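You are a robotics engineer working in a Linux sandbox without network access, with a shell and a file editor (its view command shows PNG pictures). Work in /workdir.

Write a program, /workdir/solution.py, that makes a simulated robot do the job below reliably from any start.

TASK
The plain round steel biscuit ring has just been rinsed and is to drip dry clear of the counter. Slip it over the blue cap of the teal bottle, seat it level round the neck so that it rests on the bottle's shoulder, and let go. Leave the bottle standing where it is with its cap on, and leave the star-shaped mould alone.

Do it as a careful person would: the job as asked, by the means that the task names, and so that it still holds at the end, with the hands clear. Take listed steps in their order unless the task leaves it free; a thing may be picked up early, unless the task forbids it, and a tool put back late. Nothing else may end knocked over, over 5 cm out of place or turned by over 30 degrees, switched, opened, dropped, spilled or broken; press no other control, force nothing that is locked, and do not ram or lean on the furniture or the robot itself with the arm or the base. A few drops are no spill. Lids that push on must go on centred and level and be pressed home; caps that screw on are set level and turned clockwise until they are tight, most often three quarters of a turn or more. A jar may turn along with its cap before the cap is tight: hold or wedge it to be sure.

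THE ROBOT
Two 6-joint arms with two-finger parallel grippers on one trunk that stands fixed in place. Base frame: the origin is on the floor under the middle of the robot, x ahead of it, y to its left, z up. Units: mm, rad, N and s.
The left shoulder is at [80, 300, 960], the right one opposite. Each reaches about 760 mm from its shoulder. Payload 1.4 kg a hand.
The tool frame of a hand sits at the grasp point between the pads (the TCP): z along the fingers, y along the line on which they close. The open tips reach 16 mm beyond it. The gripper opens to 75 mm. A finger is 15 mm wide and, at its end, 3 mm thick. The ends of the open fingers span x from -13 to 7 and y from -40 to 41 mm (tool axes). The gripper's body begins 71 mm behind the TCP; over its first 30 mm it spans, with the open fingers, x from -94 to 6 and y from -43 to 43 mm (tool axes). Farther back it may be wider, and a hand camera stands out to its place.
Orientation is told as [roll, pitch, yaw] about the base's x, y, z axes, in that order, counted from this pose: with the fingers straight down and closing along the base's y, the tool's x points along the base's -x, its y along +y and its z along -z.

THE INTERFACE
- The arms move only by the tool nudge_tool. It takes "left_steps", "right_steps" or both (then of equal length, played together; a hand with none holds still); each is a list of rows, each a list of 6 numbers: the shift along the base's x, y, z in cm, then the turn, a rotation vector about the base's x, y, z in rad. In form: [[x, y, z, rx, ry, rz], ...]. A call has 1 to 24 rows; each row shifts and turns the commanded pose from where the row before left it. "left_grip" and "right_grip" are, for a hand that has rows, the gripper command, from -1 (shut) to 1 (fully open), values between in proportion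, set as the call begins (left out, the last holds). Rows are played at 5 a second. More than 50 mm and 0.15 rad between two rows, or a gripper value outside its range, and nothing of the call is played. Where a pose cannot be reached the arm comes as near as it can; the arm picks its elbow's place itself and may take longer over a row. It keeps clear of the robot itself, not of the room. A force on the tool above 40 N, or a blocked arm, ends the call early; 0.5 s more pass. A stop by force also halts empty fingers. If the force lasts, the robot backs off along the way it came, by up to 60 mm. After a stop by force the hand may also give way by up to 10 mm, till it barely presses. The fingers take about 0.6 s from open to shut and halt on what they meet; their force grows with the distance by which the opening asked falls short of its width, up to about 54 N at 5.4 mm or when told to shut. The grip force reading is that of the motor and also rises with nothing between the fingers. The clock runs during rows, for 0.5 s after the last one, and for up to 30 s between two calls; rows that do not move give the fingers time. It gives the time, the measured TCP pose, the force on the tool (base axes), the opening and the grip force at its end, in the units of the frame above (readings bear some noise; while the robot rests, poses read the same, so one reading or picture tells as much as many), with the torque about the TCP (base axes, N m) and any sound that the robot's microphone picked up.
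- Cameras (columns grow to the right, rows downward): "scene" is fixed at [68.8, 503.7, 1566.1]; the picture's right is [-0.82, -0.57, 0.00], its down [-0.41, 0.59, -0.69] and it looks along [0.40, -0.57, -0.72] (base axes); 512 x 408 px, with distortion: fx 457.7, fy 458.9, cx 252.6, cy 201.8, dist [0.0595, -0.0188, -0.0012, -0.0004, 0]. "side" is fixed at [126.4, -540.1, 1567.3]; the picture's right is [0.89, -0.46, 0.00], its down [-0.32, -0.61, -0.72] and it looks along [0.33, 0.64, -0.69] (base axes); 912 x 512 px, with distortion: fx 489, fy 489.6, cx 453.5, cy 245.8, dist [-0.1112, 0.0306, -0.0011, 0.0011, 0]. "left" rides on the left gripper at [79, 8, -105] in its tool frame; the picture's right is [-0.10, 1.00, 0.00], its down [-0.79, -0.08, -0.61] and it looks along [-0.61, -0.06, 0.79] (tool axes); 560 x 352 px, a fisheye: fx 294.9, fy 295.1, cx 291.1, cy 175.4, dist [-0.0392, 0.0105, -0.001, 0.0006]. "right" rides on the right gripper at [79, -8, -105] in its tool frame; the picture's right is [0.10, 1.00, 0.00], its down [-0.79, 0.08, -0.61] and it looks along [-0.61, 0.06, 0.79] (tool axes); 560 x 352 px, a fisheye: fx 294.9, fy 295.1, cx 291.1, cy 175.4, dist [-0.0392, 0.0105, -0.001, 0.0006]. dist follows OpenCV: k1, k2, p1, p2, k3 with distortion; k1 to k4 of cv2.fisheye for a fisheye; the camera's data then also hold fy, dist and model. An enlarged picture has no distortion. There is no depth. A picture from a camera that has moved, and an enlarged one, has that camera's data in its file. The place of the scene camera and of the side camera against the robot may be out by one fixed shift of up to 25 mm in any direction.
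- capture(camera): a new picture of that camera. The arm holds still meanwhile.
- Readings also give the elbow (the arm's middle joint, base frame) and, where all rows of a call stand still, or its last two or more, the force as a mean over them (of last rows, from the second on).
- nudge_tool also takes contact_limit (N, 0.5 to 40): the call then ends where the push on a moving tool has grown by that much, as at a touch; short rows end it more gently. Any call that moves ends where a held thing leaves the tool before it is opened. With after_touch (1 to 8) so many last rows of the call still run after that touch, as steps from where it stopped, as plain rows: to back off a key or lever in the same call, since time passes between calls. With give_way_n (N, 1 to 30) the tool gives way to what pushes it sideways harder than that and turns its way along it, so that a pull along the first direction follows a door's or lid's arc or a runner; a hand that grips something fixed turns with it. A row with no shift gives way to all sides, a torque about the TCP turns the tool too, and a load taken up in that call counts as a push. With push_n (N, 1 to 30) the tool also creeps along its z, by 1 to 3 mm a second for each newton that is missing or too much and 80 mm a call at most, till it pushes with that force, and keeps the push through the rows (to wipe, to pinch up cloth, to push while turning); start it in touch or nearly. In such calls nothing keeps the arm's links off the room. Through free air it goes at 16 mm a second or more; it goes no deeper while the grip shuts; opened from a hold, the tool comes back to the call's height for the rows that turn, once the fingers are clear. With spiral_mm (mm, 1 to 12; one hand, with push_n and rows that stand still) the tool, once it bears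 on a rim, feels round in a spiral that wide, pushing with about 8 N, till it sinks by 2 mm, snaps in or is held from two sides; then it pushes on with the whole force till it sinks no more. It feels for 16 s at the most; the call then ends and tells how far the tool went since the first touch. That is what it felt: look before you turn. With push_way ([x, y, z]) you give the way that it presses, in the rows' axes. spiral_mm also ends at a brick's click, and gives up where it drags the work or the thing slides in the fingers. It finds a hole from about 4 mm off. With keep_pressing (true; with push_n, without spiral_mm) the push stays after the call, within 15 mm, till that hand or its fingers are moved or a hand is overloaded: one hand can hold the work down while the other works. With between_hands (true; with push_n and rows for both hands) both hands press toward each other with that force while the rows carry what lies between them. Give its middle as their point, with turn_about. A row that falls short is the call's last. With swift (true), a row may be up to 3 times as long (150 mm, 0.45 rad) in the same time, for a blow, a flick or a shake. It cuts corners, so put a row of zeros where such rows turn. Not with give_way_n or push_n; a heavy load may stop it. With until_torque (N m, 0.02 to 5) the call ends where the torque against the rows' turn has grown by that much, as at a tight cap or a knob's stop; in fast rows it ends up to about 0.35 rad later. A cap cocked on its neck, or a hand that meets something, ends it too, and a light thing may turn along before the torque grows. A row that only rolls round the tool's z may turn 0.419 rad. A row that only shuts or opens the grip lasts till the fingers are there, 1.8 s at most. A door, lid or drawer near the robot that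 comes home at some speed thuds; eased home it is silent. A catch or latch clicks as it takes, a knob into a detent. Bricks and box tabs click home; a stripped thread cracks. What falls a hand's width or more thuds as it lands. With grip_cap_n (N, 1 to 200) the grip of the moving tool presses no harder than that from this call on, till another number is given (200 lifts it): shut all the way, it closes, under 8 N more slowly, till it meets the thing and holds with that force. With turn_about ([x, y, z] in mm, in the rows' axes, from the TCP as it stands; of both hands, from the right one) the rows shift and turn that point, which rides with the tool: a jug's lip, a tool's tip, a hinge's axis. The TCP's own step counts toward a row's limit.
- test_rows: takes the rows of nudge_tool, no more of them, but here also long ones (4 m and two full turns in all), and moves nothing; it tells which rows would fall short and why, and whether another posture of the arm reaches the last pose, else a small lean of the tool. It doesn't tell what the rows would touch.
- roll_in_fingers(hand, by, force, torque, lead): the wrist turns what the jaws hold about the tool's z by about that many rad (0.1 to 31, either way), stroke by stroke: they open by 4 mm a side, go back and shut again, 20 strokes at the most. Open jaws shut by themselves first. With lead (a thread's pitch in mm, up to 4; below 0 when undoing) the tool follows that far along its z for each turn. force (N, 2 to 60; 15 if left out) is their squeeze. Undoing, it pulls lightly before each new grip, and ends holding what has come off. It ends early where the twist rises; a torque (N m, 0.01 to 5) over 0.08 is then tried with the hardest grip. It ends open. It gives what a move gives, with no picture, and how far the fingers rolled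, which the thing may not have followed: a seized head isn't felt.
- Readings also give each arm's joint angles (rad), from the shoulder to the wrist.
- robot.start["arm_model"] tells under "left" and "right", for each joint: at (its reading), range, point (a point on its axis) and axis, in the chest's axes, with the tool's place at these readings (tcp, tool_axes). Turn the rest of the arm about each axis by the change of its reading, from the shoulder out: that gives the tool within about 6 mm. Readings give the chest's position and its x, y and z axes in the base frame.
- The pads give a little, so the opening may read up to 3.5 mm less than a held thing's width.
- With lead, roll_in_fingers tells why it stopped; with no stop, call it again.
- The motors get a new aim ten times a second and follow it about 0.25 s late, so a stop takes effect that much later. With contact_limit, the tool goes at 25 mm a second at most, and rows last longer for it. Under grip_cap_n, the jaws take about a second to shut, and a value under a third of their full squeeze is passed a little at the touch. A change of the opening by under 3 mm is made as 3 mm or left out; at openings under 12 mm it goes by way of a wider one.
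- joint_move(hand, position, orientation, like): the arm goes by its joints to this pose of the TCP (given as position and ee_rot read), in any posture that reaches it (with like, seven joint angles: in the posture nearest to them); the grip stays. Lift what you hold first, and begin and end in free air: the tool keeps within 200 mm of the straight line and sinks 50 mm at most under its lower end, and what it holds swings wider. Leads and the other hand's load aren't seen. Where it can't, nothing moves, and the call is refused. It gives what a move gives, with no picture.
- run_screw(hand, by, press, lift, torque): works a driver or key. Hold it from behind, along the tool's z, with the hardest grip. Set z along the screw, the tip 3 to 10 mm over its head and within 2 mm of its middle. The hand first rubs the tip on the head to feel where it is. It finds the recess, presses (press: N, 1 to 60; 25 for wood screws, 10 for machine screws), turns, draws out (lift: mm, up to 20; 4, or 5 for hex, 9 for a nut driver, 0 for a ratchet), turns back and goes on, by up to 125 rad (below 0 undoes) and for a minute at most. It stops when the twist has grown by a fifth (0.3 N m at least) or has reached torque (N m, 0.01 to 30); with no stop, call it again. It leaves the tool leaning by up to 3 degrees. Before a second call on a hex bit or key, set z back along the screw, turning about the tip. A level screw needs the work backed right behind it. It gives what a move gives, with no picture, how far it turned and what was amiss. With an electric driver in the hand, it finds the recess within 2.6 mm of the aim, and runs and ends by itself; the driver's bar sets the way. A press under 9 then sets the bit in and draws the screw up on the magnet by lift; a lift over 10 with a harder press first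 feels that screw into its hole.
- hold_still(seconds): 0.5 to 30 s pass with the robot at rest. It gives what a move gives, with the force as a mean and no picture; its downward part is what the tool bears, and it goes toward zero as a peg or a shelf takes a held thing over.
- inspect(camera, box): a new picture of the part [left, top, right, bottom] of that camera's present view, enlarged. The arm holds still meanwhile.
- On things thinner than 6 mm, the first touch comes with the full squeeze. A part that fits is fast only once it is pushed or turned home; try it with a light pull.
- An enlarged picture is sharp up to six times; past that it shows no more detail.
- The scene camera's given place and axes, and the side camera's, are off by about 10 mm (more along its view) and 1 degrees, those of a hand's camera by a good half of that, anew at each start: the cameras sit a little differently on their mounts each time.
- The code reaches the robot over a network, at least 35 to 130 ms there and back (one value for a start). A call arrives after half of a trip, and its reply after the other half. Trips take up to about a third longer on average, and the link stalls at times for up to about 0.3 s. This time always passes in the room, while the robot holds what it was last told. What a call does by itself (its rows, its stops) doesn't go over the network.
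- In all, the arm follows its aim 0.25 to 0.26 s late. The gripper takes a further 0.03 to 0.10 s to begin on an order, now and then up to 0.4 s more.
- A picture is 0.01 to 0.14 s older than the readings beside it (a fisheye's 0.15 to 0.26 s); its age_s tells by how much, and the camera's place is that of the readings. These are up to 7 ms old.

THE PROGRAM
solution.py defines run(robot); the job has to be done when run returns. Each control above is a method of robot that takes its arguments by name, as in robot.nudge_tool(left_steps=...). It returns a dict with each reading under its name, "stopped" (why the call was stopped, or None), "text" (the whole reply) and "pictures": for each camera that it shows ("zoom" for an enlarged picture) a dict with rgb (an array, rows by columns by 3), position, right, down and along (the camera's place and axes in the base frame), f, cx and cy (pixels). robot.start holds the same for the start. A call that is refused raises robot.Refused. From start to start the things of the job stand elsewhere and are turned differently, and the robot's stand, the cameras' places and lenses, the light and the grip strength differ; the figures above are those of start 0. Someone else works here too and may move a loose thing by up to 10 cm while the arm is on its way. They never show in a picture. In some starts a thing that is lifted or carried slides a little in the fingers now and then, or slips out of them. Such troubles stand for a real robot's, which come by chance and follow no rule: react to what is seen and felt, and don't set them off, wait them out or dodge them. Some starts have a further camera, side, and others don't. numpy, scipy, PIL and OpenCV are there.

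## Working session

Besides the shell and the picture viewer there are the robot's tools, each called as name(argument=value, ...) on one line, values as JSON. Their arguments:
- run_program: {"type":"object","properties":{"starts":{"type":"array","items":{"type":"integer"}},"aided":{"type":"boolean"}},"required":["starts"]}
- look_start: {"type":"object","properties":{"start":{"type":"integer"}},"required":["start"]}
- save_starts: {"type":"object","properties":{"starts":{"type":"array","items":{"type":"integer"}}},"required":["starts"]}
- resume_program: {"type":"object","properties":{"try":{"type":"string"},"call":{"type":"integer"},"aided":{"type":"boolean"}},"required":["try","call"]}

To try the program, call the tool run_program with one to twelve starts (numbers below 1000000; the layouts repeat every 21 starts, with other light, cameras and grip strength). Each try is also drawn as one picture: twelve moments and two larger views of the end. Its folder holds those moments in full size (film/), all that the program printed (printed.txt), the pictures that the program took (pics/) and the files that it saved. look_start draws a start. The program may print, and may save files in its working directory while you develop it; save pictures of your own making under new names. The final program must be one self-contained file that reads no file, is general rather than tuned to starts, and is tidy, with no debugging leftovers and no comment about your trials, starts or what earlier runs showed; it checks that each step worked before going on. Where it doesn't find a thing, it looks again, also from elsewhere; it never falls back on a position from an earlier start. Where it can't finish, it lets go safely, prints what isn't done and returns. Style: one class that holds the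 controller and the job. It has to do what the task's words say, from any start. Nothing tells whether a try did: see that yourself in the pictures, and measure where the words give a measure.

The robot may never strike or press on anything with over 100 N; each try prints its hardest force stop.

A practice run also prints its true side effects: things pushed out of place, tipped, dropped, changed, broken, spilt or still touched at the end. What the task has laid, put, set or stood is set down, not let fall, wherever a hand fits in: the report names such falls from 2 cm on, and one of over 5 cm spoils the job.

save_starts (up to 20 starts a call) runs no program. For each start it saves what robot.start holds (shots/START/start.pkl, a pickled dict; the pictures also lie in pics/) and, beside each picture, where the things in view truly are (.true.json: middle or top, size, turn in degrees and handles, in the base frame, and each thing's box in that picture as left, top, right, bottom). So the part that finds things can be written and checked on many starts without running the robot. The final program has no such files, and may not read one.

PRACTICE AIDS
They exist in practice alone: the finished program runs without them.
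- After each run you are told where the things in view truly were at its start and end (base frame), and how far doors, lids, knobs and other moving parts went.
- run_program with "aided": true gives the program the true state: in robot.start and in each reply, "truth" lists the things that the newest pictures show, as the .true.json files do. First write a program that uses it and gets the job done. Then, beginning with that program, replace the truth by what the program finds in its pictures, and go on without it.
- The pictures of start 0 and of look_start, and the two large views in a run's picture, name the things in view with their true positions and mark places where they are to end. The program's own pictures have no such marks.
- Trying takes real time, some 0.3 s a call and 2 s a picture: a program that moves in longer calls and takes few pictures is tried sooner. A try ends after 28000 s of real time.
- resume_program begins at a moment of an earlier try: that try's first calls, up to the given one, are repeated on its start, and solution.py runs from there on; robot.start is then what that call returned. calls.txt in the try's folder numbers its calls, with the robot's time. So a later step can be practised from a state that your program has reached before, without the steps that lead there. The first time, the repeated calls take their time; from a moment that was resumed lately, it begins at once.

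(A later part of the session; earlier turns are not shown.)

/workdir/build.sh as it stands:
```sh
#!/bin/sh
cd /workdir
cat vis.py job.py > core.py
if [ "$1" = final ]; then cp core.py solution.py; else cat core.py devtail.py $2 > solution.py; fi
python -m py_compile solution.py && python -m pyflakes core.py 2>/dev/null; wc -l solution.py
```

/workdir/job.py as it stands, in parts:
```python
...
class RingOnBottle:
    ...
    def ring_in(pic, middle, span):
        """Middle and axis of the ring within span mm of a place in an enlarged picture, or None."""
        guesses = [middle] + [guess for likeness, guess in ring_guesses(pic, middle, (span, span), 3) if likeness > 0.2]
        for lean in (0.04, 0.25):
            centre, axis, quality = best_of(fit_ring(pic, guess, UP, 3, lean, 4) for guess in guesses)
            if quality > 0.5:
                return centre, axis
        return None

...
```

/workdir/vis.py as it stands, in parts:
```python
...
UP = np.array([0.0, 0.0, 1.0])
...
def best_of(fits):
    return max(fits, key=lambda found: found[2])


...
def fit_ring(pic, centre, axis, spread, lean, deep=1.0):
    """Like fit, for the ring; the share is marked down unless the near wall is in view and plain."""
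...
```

```bash
cd /workdir && python - <<'E'
s=open('job.py').read()
old="""        for lean in (0.04, 0.25):
            centre, axis, quality = best_of(fit_ring(pic, guess, UP, 3, lean, 4) for guess in guesses)
            if quality > 0.5:
"""
new="""        for lean, needed in ((0.04, 0.5), (0.25, 0.6)):
            centre, axis, quality = best_of(fit_ring(pic, guess, UP, 3, lean, 4) for guess in guesses)
            if quality > needed:
"""
assert s.count(old)==1
open('job.py','w').write(s.replace(old,new))
E
./build.sh final && cat vis.py && grep -n "open(\|truth\|pickle\|np.load\|imwrite" solution.py; md5sum solution.py
```

```text
845 solution.py
"""Slip the steel biscuit ring over the bottle's cap and seat it level on the bottle's shoulder.

Ring, bottle and fingertips are measured by fitting their outlines to the edges in a picture. Close work is steered by
the hand's own camera, which sees all three at once, so the errors of the arm's readings drop out. Lengths are in mm.
"""
import cv2
import numpy as np
from scipy.linalg import block_diag
from scipy.spatial.transform import Rotation

UP = np.array([0.0, 0.0, 1.0])

RING_RADIUS, RING_HEIGHT = 25.55, 18.0
CAP_RADIUS, CAP_HEIGHT, BOTTLE_HEIGHT = 14.9, 16.0, 119.0
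# The bottle's outline as (depth under the cap's top, radius).
BODY = np.array([[23, 16.05], [50, 32.2], [53, 33.7], [56, 34.6], [61, 35.5], [112, 35.5]])
SEAT_DEPTH = 27.5  # of the seated ring's middle under the cap's top

HANDS = ("left", "right")
DOWN = np.diag([-1.0, 1.0, -1.0])  # the tool's axes with the fingers straight down
LEVER = 200.0  # mm that count as much as one rad
# By how many rad each joint trails its command when its angle rises, and when it falls.
LEAD_UP = np.array([3, 7, 0, 5, 5, 3, 4]) * 1e-3
LEAD_DOWN = np.array([3, 13, 0, 5, 5, 3, 4]) * 1e-3
# One open finger's outline as the hand's camera sees it: (x, distance outward from the pad, z) in tool axes.
FINGER = np.array([[-1.3, 9.2, -3.2], [2.5, 2.4, 15.6], [2.3, 0.6, 16.2],
                   [-1.0, 0.4, 18.8], [-10.0, 0.4, 18.5], [-16.0, 0.4, 12.0]])
# Balls (x, y, z, radius) in tool axes that enclose the open fingers, the gripper's body and its camera.
HAND_SHAPE = np.array([[-4, -39, 12, 6], [-4, 39, 12, 6], [-8, -40, -12, 11], [-8, 40, -12, 11],
                       [-18, -40, -42, 16], [-18, 40, -42, 16], [-15, -32, -85, 22], [-15, 32, -85, 22],
                       [-70, -32, -85, 25], [-70, 32, -85, 25], [-44, 0, -130, 40], [-44, 0, -180, 45],
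                       [30, 0, -120, 14], [79, 0, -105, 26]], float)
CLOSE_BOX = [165, 0, 405, 220]  # the part of a hand's picture that shows the fingertips and what lies before them
WORK_MIDDLE, WORK_SPAN = np.array([550.0, 0.0, 0.0]), (270, 500)  # what the two arms reach of a counter

GRIP_FORCE = 40
GRASP_BEHIND, GRASP_OVER = 9.0, 5.5  # the TCP from the ring's middle
TILTS = (38, 41, 44, 47, 49)  # degrees of the fingers from straight down; with more the camera touches the counter
SWINGS = np.radians([0, -12, 12, -24, 24, -36, 36, -50, 50])  # of the fingers from the arm's own heading
OVER_CAP = 32.0  # height of the carried ring's middle over the cap
STAND_OFF = np.array([3.0, 0.0, 72.0])  # the cap's top in the tool's frame when the empty hand faces the bottle


def unit(v):
    return v / np.linalg.norm(v, axis=-1, keepdims=True)


def turn(vector):
    """The matrix of a rotation vector."""
    return cv2.Rodrigues(np.asarray(vector, float))[0]


def turn_of(matrix):
    """The rotation vector of a matrix."""
    return Rotation.from_matrix(matrix).as_rotvec()


def axes_of(pic):
    return np.array([pic["right"], pic["down"], pic["along"]])


def lens_gain(pic, r):
    """By how much the lens scales a pinhole radius r."""
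    k = pic.get("dist")
    if k is None:
        return np.ones_like(r)
    if pic["model"] == "fisheye":
        t = np.arctan(r)
        return t * np.polyval([k[3], k[2], k[1], k[0], 1], t * t) / np.maximum(r, 1e-9)
    return np.polyval([k[4], k[1], k[0], 1], np.minimum(r * r, 2.0))


def project(pic, points):
    """Pixels of points given in the base frame."""
    local = (points - pic["position"]) @ axes_of(pic).T
    flat = local[..., :2] / np.maximum(local[..., 2:], 1e-3)
    flat = flat * lens_gain(pic, np.linalg.norm(flat, axis=-1, keepdims=True))
    return flat * [pic["f"], pic.get("fy", pic["f"])] + [pic["cx"], pic["cy"]]


def ray(pic, pixel):
    """Unit direction, in the base frame, in which a pixel looks."""
    seen = (np.asarray(pixel, float) - [pic["cx"], pic["cy"]]) / [pic["f"], pic.get("fy", pic["f"])]
    flat = seen
    for _ in range(30):
        flat = seen / lens_gain(pic, np.linalg.norm(flat, keepdims=True))
    return unit(np.append(flat, 1.0) @ axes_of(pic))


def inside(pic, pixels, margin=0.0):
    """Which pixels lie in the picture and not in its hidden part."""
    rows, columns = pic["rgb"].shape[:2]
    within = np.all((pixels >= margin) & (pixels <= np.array([columns, rows]) - 1 - margin), axis=-1)
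    return within & (sample(pic["hidden"], pixels) == 0) if "hidden" in pic else within


def sample(image, pixels):
    """Values of an image at an array of pixels."""
    flat = pixels.reshape(-1, pixels.shape[-2], 2).astype(np.float32)
    values = cv2.remap(image, flat, None, cv2.INTER_LINEAR, borderMode=cv2.BORDER_REPLICATE)
    return values.reshape(pixels.shape[:-1] + image.shape[2:])


def facing(pic, centre, axis):
    """Axes of a round thing (toward the camera, across, its own) and the camera's place in them."""
    sight = pic["position"] - centre
    toward = unit(sight - axis * (sight @ axis))
    return np.array([toward, np.cross(axis, toward), axis]), sight @ toward, sight @ axis


def arc(radius, height, angles):
    """Points and tangents of a level circle at these angles."""
    points = np.c_[radius * np.cos(angles), radius * np.sin(angles), np.full(len(angles), height)]
    return points, np.c_[-np.sin(angles), np.cos(angles), np.zeros(len(angles))]


def ring_outline(pic, centre, axis):
    """Points and tangents of the ring's edges that the camera sees; centre is the ring's middle."""
    frame, far, high = facing(pic, centre, axis)
    half, angles = RING_HEIGHT / 2, np.linspace(-np.pi, np.pi, 72, endpoint=False)
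    parts = []
    for height in (half, -half):
        points, tangents = arc(RING_RADIUS, height, angles)
        sight = [far, 0, high] - points
        share = -2 * np.sum(points[:, :2] * sight[:, :2], 1) / np.sum(sight[:, :2] ** 2, 1)
        seen = (share <= 0) | (np.abs(height + share * sight[:, 2]) > half + 0.5)
        parts.append((points[seen], tangents[seen]))
    side = np.arccos(min(1.0, RING_RADIUS / far))
    for height in np.linspace(-half + 1.5, half - 1.5, 9):
        parts.append((arc(RING_RADIUS, height, np.array([-side, side]))[0], np.tile(UP, (2, 1))))
    points, tangents = map(np.vstack, zip(*parts))
    return centre + points @ frame, tangents @ frame


def bottle_outline(pic, top, axis):
    """Points and tangents of the bottle's edges that the camera sees; top is the middle of the cap's top."""
    frame, far, high = facing(pic, top, axis)
    depths = np.r_[np.arange(2.0, CAP_HEIGHT - 1, 1.5), np.arange(BODY[0, 0] + 1, BODY[-1, 0], 2.0)]
    radii = np.where(depths < CAP_HEIGHT, CAP_RADIUS, np.interp(depths, *BODY.T))
    slopes = np.interp(depths + 0.5, *BODY.T) - np.interp(depths - 0.5, *BODY.T)
    cosines = (radii - slopes * (depths + high)) / far
    parts = []
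    for depth, radius, slope, cosine in zip(depths, radii, slopes, cosines):
        if abs(cosine) < 0.9:
            points, _ = arc(radius, -depth, np.arccos(cosine) * np.array([-1, 1]))
            parts.append((points, unit(np.c_[slope * points[:, :2] / radius, [-1, -1]])))
    half_circle = np.linspace(-1.25, 1.25, 17)
    parts.append(arc(CAP_RADIUS - 0.6, -0.2, half_circle + (np.pi if high > 0 else 0)))
    parts.append(arc(CAP_RADIUS - 0.2, -CAP_HEIGHT, half_circle))
    parts.append(arc(BODY[-1, 1] - 0.8, 1.5 - BOTTLE_HEIGHT, half_circle))
    points, tangents = map(np.vstack, zip(*parts))
    return top + points @ frame, tangents @ frame


def edge_image(pic):
    """The picture with its shadows lifted."""
    return cv2.GaussianBlur(np.log(pic["rgb"].astype(np.float32) + 25), (0, 0), 0.7) * 100


def colour_image(pic):
    """How much more green and blue than red each pixel holds."""
    rgb = cv2.GaussianBlur(pic["rgb"].astype(np.float32), (0, 0), 0.7)
    return np.maximum(rgb[..., 1:] - rgb[..., :1], 0)


def normals_at(pic, points, tangents):
    """Pixels of an outline's points, and the outline's normals in the picture."""
    pixels = project(pic, points)
    along = project(pic, points + 0.2 * tangents) - pixels
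    return pixels, unit(along[..., ::-1] * [1, -1] + 1e-9)


def edges_across(image, pixels, normals, reach):
    """Edge strength along each normal, and the offsets at which it was taken."""
    offsets = np.arange(-reach - 1, reach + 1.01, 0.5)
    line = pixels[:, None] + offsets[:, None] * normals[:, None]
    aside = normals[:, None, ::-1] * [1, -1]
    profile = np.mean([sample(image, line + k * aside) for k in (-2, -1, 0, 1, 2)], 0)
    return np.linalg.norm(profile[:, 3:-1] - profile[:, 1:-3], axis=-1), offsets[2:-2]


def tilt_axes(axis):
    """Two directions square to an axis and to each other."""
    first = unit(np.cross(axis, UP if abs(axis[2]) < 0.7 else [0.0, 1.0, 0.0]))
    return np.array([first, np.cross(axis, first)])


def refine(pic, image, outline, centre, axis, prior, reaches=(6, 4, 3, 2, 2, 2)):
    """Pull an outline onto the nearest edges; also gives the share of it that lies on edges, on its worse side.
    prior: (centre, axis, spread in mm, spread in rad)."""
    about = tilt_axes(prior[1])
    stiffness = np.r_[np.ones(3) / prior[2], np.ones(2) / prior[3]] ** 2
    for reach in reaches:
        points, tangents = outline(pic, centre, axis)
        pixels, normals = normals_at(pic, points, tangents)
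        seen = inside(pic, pixels, 4)
        if seen.sum() < 20:
            return centre, axis, 0.0
        points, pixels, normals = points[seen], pixels[seen], normals[seen]
        strength, offsets = edges_across(image, pixels, normals, reach)
        weighed = strength * np.exp(-0.5 * (offsets / reach) ** 2)
        share = (weighed / (weighed.max(1, keepdims=True) + 1e-9)) ** 6
        found = share @ offsets / (share.sum(1) + 1e-9)
        weight = weighed.max(1) ** 2 / (weighed.max(1) ** 2 + 5.0 ** 2)
        motions = [np.broadcast_to(m, points.shape) for m in np.eye(3)] + [np.cross(a, points - centre) for a in about]
        slope = np.array([np.sum((project(pic, points + 1e-3 * m) - pixels) * normals, 1) * 1e3 for m in motions]).T
        off_prior = np.r_[centre - prior[0], about @ np.cross(prior[1], axis)]
        step = np.zeros(5)
        for _ in range(4):
            trust = weight / (1 + ((found - slope @ step) / (0.3 * reach)) ** 2)
            weighted = slope.T * trust / 4
            step = np.linalg.solve(weighted @ slope + np.diag(stiffness), weighted @ found - stiffness * off_prior)
        centre, axis = centre + step[:3], turn(step[3:] @ about) @ axis
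    matched = (weight * (np.abs(found - slope @ step) < 1.0))[np.argsort(pixels[:, 0])]
    return centre, axis, min(half.mean() for half in np.array_split(matched, 2))


def best_of(fits):
    return max(fits, key=lambda found: found[2])


def fit(pic, image, outline, centre, axis, spread, lean, deep=1.0):
    """Place, axis and share of the outline found, for a thing within about spread mm (deep times that along the
    line of sight) and lean rad of a guess. Trial poses are bred from the best, then pulled onto the edges."""
    sight, random = unit(centre - pic["position"]), np.random.default_rng(0)
    points, tangents = (part[::2] for part in outline(pic, centre, axis))
    scatter = block_diag(spread * (np.eye(3) + (deep - 1) * np.outer(sight, sight)), lean * tilt_axes(axis))
    trials = np.zeros((1, 6))
    for count, width, blur in ((5000, 1.0, 2.5), (20, 0.25, 2.0), (20, 0.1, 1.2)):
        trials = np.repeat(trials[:100], count, 0)
        trials += width * random.normal(size=(len(trials), 5)) @ scatter
        moved = points + trials[:, None, :3] + np.cross(trials[:, None, 3:], points - centre)
        pixels, normals = normals_at(pic, moved, tangents)
        soft, across = cv2.GaussianBlur(image, (0, 0), blur), 1.3 * blur * normals
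        step = np.linalg.norm(sample(soft, pixels + across) - sample(soft, pixels - across), axis=-1)
        trials = trials[np.argsort(-np.mean(step / (step + 15) * inside(pic, pixels), 1))]
    prior = (centre, axis, spread * deep, lean)
    starts = [np.zeros(6), *trials[[0, 1, 3, 7, 15, 30, 60, 120, 240, 480]]]
    return best_of(refine(pic, image, outline, centre + start[:3], turn(start[3:]) @ axis, prior) for start in starts)


def fit_ring(pic, centre, axis, spread, lean, deep=1.0):
    """Like fit, for the ring; the share is marked down unless the near wall is in view and plain."""
    image = edge_image(pic)
    centre, axis, quality = fit(pic, image, ring_outline, centre, axis, spread, lean, deep)
    wall = np.stack([arc(RING_RADIUS, height, np.linspace(-0.9, 0.9, 25))[0] for height in np.linspace(-6, 6, 6)], 1)
    pixels = project(pic, centre + wall @ facing(pic, centre, axis)[0])
    rough = np.abs(np.diff(sample(image, pixels).mean(-1), 2, axis=1)).mean()
    return centre, axis, quality * inside(pic, pixels).mean() * np.interp(rough, [7, 13], [1, 0.3])


def finger_outline(rotation, width):
    """An outline function for both fingertips of a hand that is turned and opened so."""
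    points, tangents = [], []
    for side in (-1, 1):
        corners = (FINGER + [0, width / 2, 0]) * [1, side, 1]
        for start, end, count in zip(corners, corners[1:], (14, 8, 4, 8, 6)):
            points.extend(np.linspace(start, end, count + 2)[1:-1])
            tangents.extend([unit(end - start)] * count)
    points, tangents = np.array(points) @ rotation.T, np.array(tangents) @ rotation.T

    def outline(pic, tcp, axis):
        roll = turn(np.cross(rotation[:, 0], axis))
        return tcp + points @ roll.T, tangents @ roll.T
    return outline


def around(pic, centres, pattern):
    """Pixels of a pattern (toward the camera, across, up) laid round each of the centres."""
    toward = unit((pic["position"] - centres) * [1, 1, 0])
    frames = np.stack([toward, np.cross(UP, toward), np.broadcast_to(UP, toward.shape)], 1)
    return project(pic, centres[:, None] + pattern @ frames)


def bottle_guesses(pic):
    """(likeness, top of the cap) for each blue patch, by how well a teal bottle fits under it; best first."""
    red, green, blue = np.moveaxis(cv2.GaussianBlur(pic["rgb"], (0, 0), 0.8).astype(np.float32) + 6, -1, 0)
    is_blue = (blue > 1.5 * green) & (blue > 1.7 * red)
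    is_teal = (green > 1.25 * red) & (blue > 1.1 * red) & (blue < 1.5 * green)
    masks = np.dstack([is_blue, is_teal]).astype(np.float32)
    body = np.array([[0, t * np.interp(d, *BODY.T), -d] for d in range(42, 112, 8) for t in (-0.9, -0.8, 0, 0.8, 0.9)])
    beside = np.array([[0, t * BODY[-1, 1], -d] for d in range(56, 112, 8) for t in (-1.2, -1.1, 1.1, 1.2)])
    cap = np.array([[0, t * CAP_RADIUS, -d] for d in (3, 7, 11) for t in (-0.7, 0, 0.7)])
    beside_cap = np.array([[0, t * CAP_RADIUS, -d] for d in (3, 7, 11) for t in (-1.4, 1.4)])
    _, _, stats, middles = cv2.connectedComponentsWithStats(is_blue.astype(np.uint8))
    guesses = []
    for area, middle in zip(stats[1:, 4], middles[1:]):
        if area >= 12:
            size = pic["f"] * 29 / np.sqrt(area)
            tops = pic["position"] + np.outer(size * np.geomspace(0.6, 1.4, 30), ray(pic, middle)) + UP * CAP_HEIGHT / 2
            share = [sample(masks, around(pic, tops, part)).mean(1) for part in (body, beside, cap, beside_cap)]
            likeness = np.maximum(share[0] - share[1], 0)[:, 1] * np.maximum(share[2] - share[3], 0)[:, 0]
            best = likeness >= 0.95 * likeness.max()
            guesses.append((float(likeness.max()), tops[best].mean(0)))
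    return sorted((guess for guess in guesses if guess[0] > 0.15), key=lambda guess: -guess[0])


def ring_guesses(pic, middle, span, count=5):
    """(likeness, centre) of the places within span mm of middle, at its height, that look most like a smooth grey
    wall standing on the brighter counter; best first."""
    steps = [np.arange(-s, s + 1, 2.5) for s in span]
    centres = middle + np.stack(np.meshgrid(*steps, [0.0]), -1).reshape(-1, 3)
    centres = centres[inside(pic, project(pic, centres), 6)]
    angles = np.linspace(-np.pi, np.pi, 24, endpoint=False)
    wall, _ = arc(RING_RADIUS, 0, angles)
    rise = -np.outer(np.cos(angles), UP)
    pattern = np.stack([wall - 4 * rise, wall, wall + 4 * rise]
                       + [wall * (1 + gap / RING_RADIUS) + rise * RING_HEIGHT / 2 for gap in (5, 9, 13)]
                       + [wall * [0.1, 0.5, 0]], 1)
    broad = np.abs(np.cos(angles)) > 0.45
    image = np.log(pic["rgb"].astype(np.float32) + 10)
    likeness = np.zeros(len(centres))
    for first in range(0, len(centres), 4000):
        part = slice(first, first + 4000)
        values = sample(image, around(pic, centres[part], pattern.reshape(-1, 3))).reshape(-1, 24, 7, 3)
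        step = values[:, :, 3:6].mean(2) - values[:, :, :3].mean(2)
        darker = step.mean(-1).reshape(-1, 8, 3).mean(-1)
        rough = values[:, broad, :3].mean(-1).std(-1).mean(1)
        tinted = np.ptp(step.mean(1), axis=-1)
        hollow = values[:, :, 6].mean((1, 2)) - values[:, :, :3].mean((1, 2, 3))
        likeness[part] = (np.minimum(darker, 0.4).mean(1) + np.minimum(hollow, 0.2)
                          - 2 * rough - np.maximum(tinted - 0.1, 0))
    guesses = []
    while len(guesses) < count and likeness.size and likeness.max() > 0:
        best = likeness.argmax()
        guesses.append((float(likeness[best]), centres[best]))
        likeness[np.linalg.norm(centres - centres[best], axis=1) < 25] = 0
    return guesses
81ce3c07431022d5752340f9bc69e910  solution.py
```

run_program(starts=[210,211,212,213,214,215,216,217,218,219,220,221], aided=false)

```text
start 210: the program ran to its end; ended at 57 s after 34 calls; force stops 0; side effects: none; picture: runs/021_start210/film.png
truly, at the start (base frame, mm): round biscuit mould middle [590.0, -10.0, 909.0], turned -90.0 degrees; hand gel bottle middle [530.0, 120.0, 958.0], turned -90.0 degrees; coin middle [550.0, -250.0, 901.0], turned -90.0 degrees; fried pastel middle [582.0, 292.0, 916.0], turned -85.0 degrees; pastel tray middle [580.0, 400.0, 907.0], turned -90.0 degrees; fried pastel middle [579.0, 400.0, 916.0], turned -87.0 degrees; debit card middle [520.0, -100.0, 900.0], turned -78.0 degrees; lid middle [530.0, 120.0, 1011.0], turned -90.0 degrees; fried pastel middle [580.0, 509.0, 916.0], turned -88.0 degrees; star biscuit mould middle [630.0, -143.0, 909.0], turned -90.0 degrees; terminal confirm key middle [707.0, -248.0, 931.0], slid to -0.0 (shut 0.0, open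 4.0); terminal zero key middle [707.0, -220.0, 931.0], slid to -0.0 (shut 0.0, open 4.0); terminal clear key middle [707.0, -192.0, 931.0], slid to -0.0 (shut 0.0, open 4.0); cash drawer middle [646.0, -550.0, 941.0], slid to 0.0 (shut 0.0, open 272.0); terminal nine key middle [732.0, -248.0, 931.0], slid to -0.0 (shut 0.0, open 4.0); terminal eight key middle [732.0, -220.0, 931.0], slid to -0.0 (shut 0.0, open 4.0)
truly, at the end (base frame, mm): round biscuit mould middle [531.0, 119.0, 992.0], turned -91.0 degrees; hand gel bottle middle [530.0, 120.0, 958.0], turned -90.0 degrees; lid middle [530.0, 120.0, 1011.0], turned -90.0 degrees; coin middle [550.0, -250.0, 901.0], turned -90.0 degrees; fried pastel middle [582.0, 292.0, 916.0], turned -85.0 degrees; fried pastel middle [579.0, 400.0, 916.0], turned -87.0 degrees; pastel tray middle [580.0, 400.0, 907.0], turned -90.0 degrees; debit card middle [520.0, -100.0, 900.0], turned -78.0 degrees; fried pastel middle [580.0, 509.0, 916.0], turned -88.0 degrees; star biscuit mould middle [630.0, -143.0, 909.0], turned -90.0 degrees; terminal confirm key middle [707.0, -248.0, 931.0], slid to -0.0 (shut 0.0, open 4.0); terminal zero key middle [707.0, -220.0, 931.0], slid to -0.0 (shut 0.0, open 4.0); terminal clear key middle [707.0, -192.0, 931.0], slid to -0.0 (shut 0.0, open 4.0); cash drawer middle [646.0, -550.0, 941.0], slid to 0.0 (shut 0.0, open 272.0); terminal nine key middle [732.0, -248.0, 931.0], slid to -0.0 (shut 0.0, open 4.0); terminal eight key middle [732.0, -220.0, 931.0], slid to -0.0 (shut 0.0, open 4.0)
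truly, parts that move: terminal confirm key slides from 0 (shut) to 4 (open) mm: -0 at the start, -0 to -0 on the way, -0 at the end; terminal zero key slides from 0 (shut) to 4 (open) mm: -0 at the start, -0 to -0 on the way, -0 at the end; terminal clear key slides from 0 (shut) to 4 (open) mm: -0 at the start, -0 to -0 on the way, -0 at the end; cash drawer slides from 0 (shut) to 272 (open) mm: 0 at the start, 0 to 0 on the way, 0 at the end; terminal nine key slides from 0 (shut) to 4 (open) mm: -0 at the start, -0 to -0 on the way, -0 at the end; terminal eight key slides from 0 (shut) to 4 (open) mm: -0 at the start, -0 to -0 on the way, -0 at the end; terminal seven key slides from 0 (shut) to 4 (open) mm: -0 at the start, -0 to -0 on the way, -0 at the end; terminal four key slides from 0 (shut) to 4 (open) mm: -0 at the start, -0 to -0 on the way, -0 at the end
The ring rests level on the bottle's shoulder.

start 211: the program ran to its end; ended at 60 s after 39 calls; force stops 0; side effects: none; picture: runs/021_start211/film.png
truly, at the start (base frame, mm): round biscuit mould middle [590.0, 40.0, 909.0], turned -90.0 degrees; hand gel bottle middle [530.0, 170.0, 958.0], turned -90.0 degrees; coin middle [550.0, -200.0, 901.0], turned -90.0 degrees; fried pastel middle [582.0, 342.0, 916.0], turned -85.0 degrees; lid middle [530.0, 170.0, 1011.0], turned -90.0 degrees; pastel tray middle [580.0, 450.0, 907.0], turned -90.0 degrees; fried pastel middle [579.0, 450.0, 916.0], turned -87.0 degrees; debit card middle [520.0, -50.0, 900.0], turned -78.0 degrees; fried pastel middle [580.0, 559.0, 916.0], turned -88.0 degrees; star biscuit mould middle [630.0, -93.0, 909.0], turned -90.0 degrees; cash drawer middle [646.0, -500.0, 941.0],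 slid to 0.0 (shut 0.0, open 272.0); terminal confirm key middle [707.0, -198.0, 931.0], slid to -0.0 (shut 0.0, open 4.0); till zero key middle [630.0, -512.0, 1045.0], slid to -0.0 (shut 0.0, open 4.0); terminal zero key middle [707.0, -170.0, 931.0], slid to -0.0 (shut 0.0, open 4.0); till one key middle [662.0, -480.0, 1045.0], slid to -0.0 (shut 0.0, open 4.0); terminal clear key middle [707.0, -142.0, 931.0], slid to -0.0 (shut 0.0, open 4.0)
truly, at the end (base frame, mm): round biscuit mould middle [532.0, 170.0, 992.0], turned -80.0 degrees; hand gel bottle middle [530.0, 170.0, 958.0], turned -90.0 degrees; lid middle [530.0, 170.0, 1011.0], turned -90.0 degrees; fried pastel middle [582.0, 342.0, 916.0], turned -85.0 degrees; coin middle [550.0, -200.0, 901.0], turned -90.0 degrees; fried pastel middle [579.0, 450.0, 916.0], turned -87.0 degrees; pastel tray middle [580.0, 450.0, 907.0], turned -90.0 degrees; debit card middle [520.0, -50.0, 900.0], turned -78.0 degrees; fried pastel middle [580.0, 559.0, 916.0], turned -88.0 degrees; star biscuit mould middle [630.0, -93.0, 909.0], turned -90.0 degrees; cash drawer middle [646.0, -500.0, 941.0], slid to 0.0 (shut 0.0, open 272.0); terminal confirm key middle [707.0, -198.0, 931.0], slid to -0.0 (shut 0.0, open 4.0); till zero key middle [630.0, -512.0, 1045.0], slid to -0.0 (shut 0.0, open 4.0); terminal zero key middle [707.0, -170.0, 931.0], slid to -0.0 (shut 0.0, open 4.0); till one key middle [662.0, -480.0, 1045.0], slid to -0.0 (shut 0.0, open 4.0); terminal clear key middle [707.0, -142.0, 931.0], slid to -0.0 (shut 0.0, open 4.0)
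truly, parts that move: cash drawer slides from 0 (shut) to 272 (open) mm: 0 at the start, 0 to 0 on the way, 0 at the end; terminal confirm key slides from 0 (shut) to 4 (open) mm: -0 at the start, -0 to -0 on the way, -0 at the end; till zero key slides from 0 (shut) to 4 (open) mm: -0 at the start, -0 to -0 on the way, -0 at the end; terminal zero key slides from 0 (shut) to 4 (open) mm: -0 at the start, -0 to -0 on the way, -0 at the end; till one key slides from 0 (shut) to 4 (open) mm: -0 at the start, -0 to -0 on the way, -0 at the end; terminal clear key slides from 0 (shut) to 4 (open) mm: -0 at the start, -0 to -0 on the way, -0 at the end; terminal nine key slides from 0 (shut) to 4 (open) mm: -0 at the start, -0 to -0 on the way, -0 at the end; terminal seven key slides from 0 (shut) to 4 (open) mm: -0 at the start, -0 to -0 on the way, -0 at the end
The ring rests level on the bottle's shoulder.

start 212: the program ran to its end; ended at 61 s after 38 calls; force stops 0; side effects: none; picture: runs/021_start212/film.png
truly, at the start (base frame, mm): round biscuit mould middle [590.0, -10.0, 909.0], turned -90.0 degrees; hand gel bottle middle [530.0, 120.0, 958.0], turned -90.0 degrees; coin middle [550.0, -250.0, 901.0], turned -90.0 degrees; fried pastel middle [582.0, 292.0, 916.0], turned -85.0 degrees; debit card middle [520.0, -100.0, 900.0], turned -78.0 degrees; pastel tray middle [580.0, 400.0, 907.0], turned -90.0 degrees; fried pastel middle [579.0, 400.0, 916.0], turned -87.0 degrees; lid middle [530.0, 120.0, 1011.0], turned -90.0 degrees; fried pastel middle [580.0, 509.0, 916.0], turned -88.0 degrees; star biscuit mould middle [630.0, -143.0, 909.0], turned -90.0 degrees; terminal confirm key middle [707.0, -248.0, 931.0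], slid to -0.0 (shut 0.0, open 4.0); terminal zero key middle [707.0, -220.0, 931.0], slid to -0.0 (shut 0.0, open 4.0); terminal clear key middle [707.0, -192.0, 931.0], slid to -0.0 (shut 0.0, open 4.0); cash drawer middle [646.0, -550.0, 941.0], slid to 0.0 (shut 0.0, open 272.0); terminal nine key middle [732.0, -248.0, 931.0], slid to -0.0 (shut 0.0, open 4.0); terminal eight key middle [732.0, -220.0, 931.0], slid to -0.0 (shut 0.0, open 4.0)
truly, at the end (base frame, mm): round biscuit mould middle [530.0, 119.0, 992.0], turned -98.0 degrees; hand gel bottle middle [530.0, 120.0, 958.0], turned -90.0 degrees; lid middle [530.0, 120.0, 1011.0], turned -90.0 degrees; coin middle [550.0, -250.0, 901.0], turned -90.0 degrees; fried pastel middle [582.0, 292.0, 916.0], turned -85.0 degrees; fried pastel middle [579.0, 400.0, 916.0], turned -87.0 degrees; pastel tray middle [580.0, 400.0, 907.0], turned -90.0 degrees; debit card middle [520.0, -100.0, 900.0], turned -78.0 degrees; fried pastel middle [580.0, 509.0, 916.0], turned -88.0 degrees; star biscuit mould middle [630.0, -143.0, 909.0], turned -90.0 degrees; terminal confirm key middle [707.0, -248.0, 931.0], slid to -0.0 (shut 0.0, open 4.0); terminal zero key middle [707.0, -220.0, 931.0], slid to -0.0 (shut 0.0, open 4.0); terminal clear key middle [707.0, -192.0, 931.0], slid to -0.0 (shut 0.0, open 4.0); cash drawer middle [646.0, -550.0, 941.0], slid to 0.0 (shut 0.0, open 272.0); terminal nine key middle [732.0, -248.0, 931.0], slid to -0.0 (shut 0.0, open 4.0); terminal eight key middle [732.0, -220.0, 931.0], slid to -0.0 (shut 0.0, open 4.0)
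truly, parts that move: terminal confirm key slides from 0 (shut) to 4 (open) mm: -0 at the start, -0 to -0 on the way, -0 at the end; terminal zero key slides from 0 (shut) to 4 (open) mm: -0 at the start, -0 to -0 on the way, -0 at the end; terminal clear key slides from 0 (shut) to 4 (open) mm: -0 at the start, -0 to -0 on the way, -0 at the end; cash drawer slides from 0 (shut) to 272 (open) mm: 0 at the start, 0 to 0 on the way, 0 at the end; terminal nine key slides from 0 (shut) to 4 (open) mm: -0 at the start, -0 to -0 on the way, -0 at the end; terminal eight key slides from 0 (shut) to 4 (open) mm: -0 at the start, -0 to -0 on the way, -0 at the end; terminal seven key slides from 0 (shut) to 4 (open) mm: -0 at the start, -0 to -0 on the way, -0 at the end; terminal four key slides from 0 (shut) to 4 (open) mm: -0 at the start, -0 to -0 on the way, -0 at the end
The ring rests level on the bottle's shoulder.

start 213: the program ran to its end; ended at 76 s after 47 calls; force stops 0; side effects: none; picture: runs/021_start213/film.png
truly, at the start (base frame, mm): round biscuit mould middle [640.0, -110.0, 909.0], turned -90.0 degrees; hand gel bottle middle [580.0, 20.0, 958.0], turned -90.0 degrees; debit card middle [570.0, -200.0, 900.0], turned -78.0 degrees; coin middle [600.0, -350.0, 901.0], turned -90.0 degrees; pastel tray middle [630.0, 300.0, 907.0], turned -90.0 degrees; fried pastel middle [629.0, 300.0, 916.0], turned -87.0 degrees; fried pastel middle [630.0, 409.0, 916.0], turned -88.0 degrees; fried pastel middle [632.0, 192.0, 916.0], turned -85.0 degrees; star biscuit mould middle [680.0, -243.0, 909.0], turned -90.0 degrees; lid middle [580.0, 20.0, 1011.0], turned -90.0 degrees; terminal clear key middle [757.0, -292.0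, 931.0], slid to -0.0 (shut 0.0, open 4.0); terminal zero key middle [757.0, -320.0, 931.0], slid to -0.0 (shut 0.0, open 4.0); terminal confirm key middle [757.0, -348.0, 931.0], slid to -0.0 (shut 0.0, open 4.0); warm display switch middle [579.0, 630.0, 945.0], turned to 0.0 degrees (shut 0.0, open 60.0); terminal seven key middle [782.0, -292.0, 931.0], slid to -0.0 (shut 0.0, open 4.0); terminal eight key middle [782.0, -320.0, 931.0], slid to -0.0 (shut 0.0, open 4.0)
truly, at the end (base frame, mm): round biscuit mould middle [587.0, 23.0, 992.0], turned -79.0 degrees; hand gel bottle middle [586.0, 23.0, 958.0], turned -90.0 degrees; pastel tray middle [630.0, 300.0, 907.0], turned -90.0 degrees; fried pastel middle [629.0, 300.0, 916.0], turned -87.0 degrees; fried pastel middle [630.0, 409.0, 916.0], turned -88.0 degrees; fried pastel middle [632.0, 192.0, 916.0], turned -85.0 degrees; debit card middle [570.0, -200.0, 900.0], turned -78.0 degrees; coin middle [600.0, -350.0, 901.0], turned -90.0 degrees; star biscuit mould middle [680.0, -243.0, 909.0], turned -90.0 degrees; lid middle [586.0, 23.0, 1011.0], turned -90.0 degrees; terminal clear key middle [757.0, -292.0, 931.0], slid to -0.0 (shut 0.0, open 4.0); terminal zero key middle [757.0, -320.0, 931.0], slid to -0.0 (shut 0.0, open 4.0); terminal confirm key middle [757.0, -348.0, 931.0], slid to -0.0 (shut 0.0, open 4.0); warm display switch middle [579.0, 630.0, 945.0], turned to 0.0 degrees (shut 0.0, open 60.0); terminal seven key middle [782.0, -292.0, 931.0], slid to -0.0 (shut 0.0, open 4.0); terminal eight key middle [782.0, -320.0, 931.0], slid to -0.0 (shut 0.0, open 4.0)
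truly, parts that move: terminal clear key slides from 0 (shut) to 4 (open) mm: -0 at the start, -0 to -0 on the way, -0 at the end; terminal zero key slides from 0 (shut) to 4 (open) mm: -0 at the start, -0 to -0 on the way, -0 at the end; terminal confirm key slides from 0 (shut) to 4 (open) mm: -0 at the start, -0 to -0 on the way, -0 at the end; warm display switch turns from 0 (shut) to 60 (open) degrees: 0 at the start, 0 to 0 on the way, 0 at the end; terminal seven key slides from 0 (shut) to 4 (open) mm: -0 at the start, -0 to -0 on the way, -0 at the end; terminal eight key slides from 0 (shut) to 4 (open) mm: -0 at the start, -0 to -0 on the way, -0 at the end; terminal four key slides from 0 (shut) to 4 (open) mm: -0 at the start, -0 to -0 on the way, -0 at the end
The ring rests level on the bottle's shoulder.

start 214: the program ran to its end; ended at 113 s after 70 calls; force stops 0; side effects: none; picture: runs/021_start214/film.png
truly, at the start (base frame, mm): round biscuit mould middle [590.0, -10.0, 909.0], turned -90.0 degrees; hand gel bottle middle [530.0, 120.0, 958.0], turned -90.0 degrees; coin middle [550.0, -250.0, 901.0], turned -90.0 degrees; fried pastel middle [582.0, 292.0, 916.0], turned -85.0 degrees; pastel tray middle [580.0, 400.0, 907.0], turned -90.0 degrees; fried pastel middle [579.0, 400.0, 916.0], turned -87.0 degrees; debit card middle [520.0, -100.0, 900.0], turned -78.0 degrees; lid middle [530.0, 120.0, 1011.0], turned -90.0 degrees; fried pastel middle [580.0, 509.0, 916.0], turned -88.0 degrees; star biscuit mould middle [630.0, -143.0, 909.0], turned -90.0 degrees; terminal confirm key middle [707.0, -248.0, 931.0], slid to -0.0 (shut 0.0, open 4.0); terminal zero key middle [707.0, -220.0, 931.0],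 slid to -0.0 (shut 0.0, open 4.0); terminal clear key middle [707.0, -192.0, 931.0], slid to -0.0 (shut 0.0, open 4.0); cash drawer middle [646.0, -550.0, 941.0], slid to 0.0 (shut 0.0, open 272.0); terminal nine key middle [732.0, -248.0, 931.0], slid to -0.0 (shut 0.0, open 4.0); terminal eight key middle [732.0, -220.0, 931.0], slid to -0.0 (shut 0.0, open 4.0)
truly, at the end (base frame, mm): round biscuit mould middle [535.0, 116.0, 992.0], turned -92.0 degrees; hand gel bottle middle [535.0, 117.0, 958.0], turned -90.0 degrees; lid middle [535.0, 117.0, 1011.0], turned -90.0 degrees; coin middle [550.0, -250.0, 901.0], turned -90.0 degrees; fried pastel middle [582.0, 292.0, 916.0], turned -85.0 degrees; fried pastel middle [579.0, 400.0, 916.0], turned -87.0 degrees; pastel tray middle [580.0, 400.0, 907.0], turned -90.0 degrees; debit card middle [520.0, -100.0, 900.0], turned -78.0 degrees; fried pastel middle [580.0, 509.0, 916.0], turned -88.0 degrees; star biscuit mould middle [630.0, -143.0, 909.0], turned -90.0 degrees; terminal confirm key middle [707.0, -248.0, 931.0], slid to -0.0 (shut 0.0, open 4.0); terminal zero key middle [707.0, -220.0, 931.0], slid to -0.0 (shut 0.0, open 4.0); terminal clear key middle [707.0, -192.0, 931.0], slid to -0.0 (shut 0.0, open 4.0); cash drawer middle [646.0, -550.0, 941.0], slid to 0.0 (shut 0.0, open 272.0); terminal nine key middle [732.0, -248.0, 931.0], slid to -0.0 (shut 0.0, open 4.0); terminal eight key middle [732.0, -220.0, 931.0], slid to -0.0 (shut 0.0, open 4.0)
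truly, parts that move: terminal confirm key slides from 0 (shut) to 4 (open) mm: -0 at the start, -0 to -0 on the way, -0 at the end; terminal zero key slides from 0 (shut) to 4 (open) mm: -0 at the start, -0 to -0 on the way, -0 at the end; terminal clear key slides from 0 (shut) to 4 (open) mm: -0 at the start, -0 to -0 on the way, -0 at the end; cash drawer slides from 0 (shut) to 272 (open) mm: 0 at the start, 0 to 0 on the way, 0 at the end; terminal nine key slides from 0 (shut) to 4 (open) mm: -0 at the start, -0 to -0 on the way, -0 at the end; terminal eight key slides from 0 (shut) to 4 (open) mm: -0 at the start, -0 to -0 on the way, -0 at the end; terminal seven key slides from 0 (shut) to 4 (open) mm: -0 at the start, -0 to -0 on the way, -0 at the end; terminal four key slides from 0 (shut) to 4 (open) mm: -0 at the start, -0 to -0 on the way, -0 at the end
The ring rests level on the bottle's shoulder.

start 215: the program ran to its end; ended at 64 s after 42 calls; force stops 0; side effects: none; picture: runs/021_start215/film.png
truly, at the start (base frame, mm): round biscuit mould middle [640.0, 140.0, 909.0], turned -90.0 degrees; hand gel bottle middle [580.0, 270.0, 958.0], turned -90.0 degrees; lid middle [580.0, 270.0, 1011.0], turned -90.0 degrees; fried pastel middle [632.0, 442.0, 916.0], turned -85.0 degrees; coin middle [600.0, -100.0, 901.0], turned -90.0 degrees; debit card middle [570.0, 50.0, 900.0], turned -78.0 degrees; cash drawer middle [696.0, -400.0, 941.0], slid to 0.0 (shut 0.0, open 272.0); till zero key middle [680.0, -412.0, 1045.0], slid to -0.0 (shut 0.0, open 4.0); pastel tray middle [630.0, 550.0, 907.0], turned -90.0 degrees; fried pastel middle [629.0, 550.0, 916.0], turned -87.0 degrees; till drawer key middle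 [605.0, -550.0, 1020.0], turned to 0.0 degrees (shut 0.0, open 90.0); till one key middle [712.0, -380.0, 1045.0], slid to -0.0 (shut 0.0, open 4.0); till two key middle [712.0, -412.0, 1045.0], slid to -0.0 (shut 0.0, open 4.0); till three key middle [712.0, -444.0, 1045.0], slid to -0.0 (shut 0.0, open 4.0); till four key middle [744.0, -380.0, 1045.0], slid to -0.0 (shut 0.0, open 4.0); till five key middle [744.0, -412.0, 1045.0], slid to -0.0 (shut 0.0, open 4.0)
truly, at the end (base frame, mm): round biscuit mould middle [581.0, 270.0, 992.0], turned -80.0 degrees; hand gel bottle middle [580.0, 270.0, 958.0], turned -90.0 degrees; lid middle [580.0, 270.0, 1011.0], turned -90.0 degrees; coin middle [600.0, -100.0, 901.0], turned -90.0 degrees; fried pastel middle [632.0, 442.0, 916.0], turned -85.0 degrees; cash drawer middle [696.0, -400.0, 941.0], slid to 0.0 (shut 0.0, open 272.0); till zero key middle [680.0, -412.0, 1045.0], slid to -0.0 (shut 0.0, open 4.0); till drawer key middle [605.0, -550.0, 1020.0], turned to 0.0 degrees (shut 0.0, open 90.0); debit card middle [570.0, 50.0, 900.0], turned -78.0 degrees; till one key middle [712.0, -380.0, 1045.0], slid to -0.0 (shut 0.0, open 4.0); till two key middle [712.0, -412.0, 1045.0], slid to -0.0 (shut 0.0, open 4.0); fried pastel middle [629.0, 550.0, 916.0], turned -87.0 degrees; till three key middle [712.0, -444.0, 1045.0], slid to -0.0 (shut 0.0, open 4.0); pastel tray middle [630.0, 550.0, 907.0], turned -90.0 degrees; till four key middle [744.0, -380.0, 1045.0], slid to -0.0 (shut 0.0, open 4.0); till five key middle [744.0, -412.0, 1045.0], slid to -0.0 (shut 0.0, open 4.0)
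truly, parts that move: cash drawer slides from 0 (shut) to 272 (open) mm: 0 at the start, 0 to 0 on the way, 0 at the end; till zero key slides from 0 (shut) to 4 (open) mm: -0 at the start, -0 to -0 on the way, -0 at the end; till drawer key turns from 0 (shut) to 90 (open) degrees: 0 at the start, 0 to 0 on the way, 0 at the end; till one key slides from 0 (shut) to 4 (open) mm: -0 at the start, -0 to -0 on the way, -0 at the end; till two key slides from 0 (shut) to 4 (open) mm: -0 at the start, -0 to -0 on the way, -0 at the end; till three key slides from 0 (shut) to 4 (open) mm: -0 at the start, -0 to -0 on the way, -0 at the end; till four key slides from 0 (shut) to 4 (open) mm: -0 at the start, -0 to -0 on the way, -0 at the end; till five key slides from 0 (shut) to 4 (open) mm: -0 at the start, -0 to -0 on the way, -0 at the end
The ring rests level on the bottle's shoulder.

start 216: the program ran to its end; ended at 62 s after 41 calls; force stops 0; side effects: none; picture: runs/021_start216/film.png
truly, at the start (base frame, mm): round biscuit mould middle [590.0, -10.0, 909.0], turned -90.0 degrees; hand gel bottle middle [530.0, 120.0, 958.0], turned -90.0 degrees; coin middle [550.0, -250.0, 901.0], turned -90.0 degrees; fried pastel middle [582.0, 292.0, 916.0], turned -85.0 degrees; pastel tray middle [580.0, 400.0, 907.0], turned -90.0 degrees; fried pastel middle [579.0, 400.0, 916.0], turned -87.0 degrees; debit card middle [520.0, -100.0, 900.0], turned -78.0 degrees; lid middle [530.0, 120.0, 1011.0], turned -90.0 degrees; fried pastel middle [580.0, 509.0, 916.0], turned -88.0 degrees; star biscuit mould middle [630.0, -143.0, 909.0], turned -90.0 degrees; terminal confirm key middle [707.0, -248.0, 931.0], slid to -0.0 (shut 0.0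, open 4.0); terminal zero key middle [707.0, -220.0, 931.0], slid to -0.0 (shut 0.0, open 4.0); terminal clear key middle [707.0, -192.0, 931.0], slid to -0.0 (shut 0.0, open 4.0); cash drawer middle [646.0, -550.0, 941.0], slid to 0.0 (shut 0.0, open 272.0); terminal nine key middle [732.0, -248.0, 931.0], slid to -0.0 (shut 0.0, open 4.0); terminal eight key middle [732.0, -220.0, 931.0], slid to -0.0 (shut 0.0, open 4.0)
truly, at the end (base frame, mm): round biscuit mould middle [531.0, 120.0, 992.0], turned -80.0 degrees; hand gel bottle middle [531.0, 120.0, 958.0], turned -90.0 degrees; lid middle [531.0, 120.0, 1011.0], turned -90.0 degrees; coin middle [550.0, -250.0, 901.0], turned -90.0 degrees; fried pastel middle [582.0, 292.0, 916.0], turned -85.0 degrees; fried pastel middle [579.0, 400.0, 916.0], turned -87.0 degrees; pastel tray middle [580.0, 400.0, 907.0], turned -90.0 degrees; debit card middle [520.0, -100.0, 900.0], turned -78.0 degrees; fried pastel middle [580.0, 509.0, 916.0], turned -88.0 degrees; star biscuit mould middle [630.0, -143.0, 909.0], turned -90.0 degrees; terminal confirm key middle [707.0, -248.0, 931.0], slid to -0.0 (shut 0.0, open 4.0); terminal zero key middle [707.0, -220.0, 931.0], slid to -0.0 (shut 0.0, open 4.0); terminal clear key middle [707.0, -192.0, 931.0], slid to -0.0 (shut 0.0, open 4.0); cash drawer middle [646.0, -550.0, 941.0], slid to 0.0 (shut 0.0, open 272.0); terminal nine key middle [732.0, -248.0, 931.0], slid to -0.0 (shut 0.0, open 4.0); terminal eight key middle [732.0, -220.0, 931.0], slid to -0.0 (shut 0.0, open 4.0)
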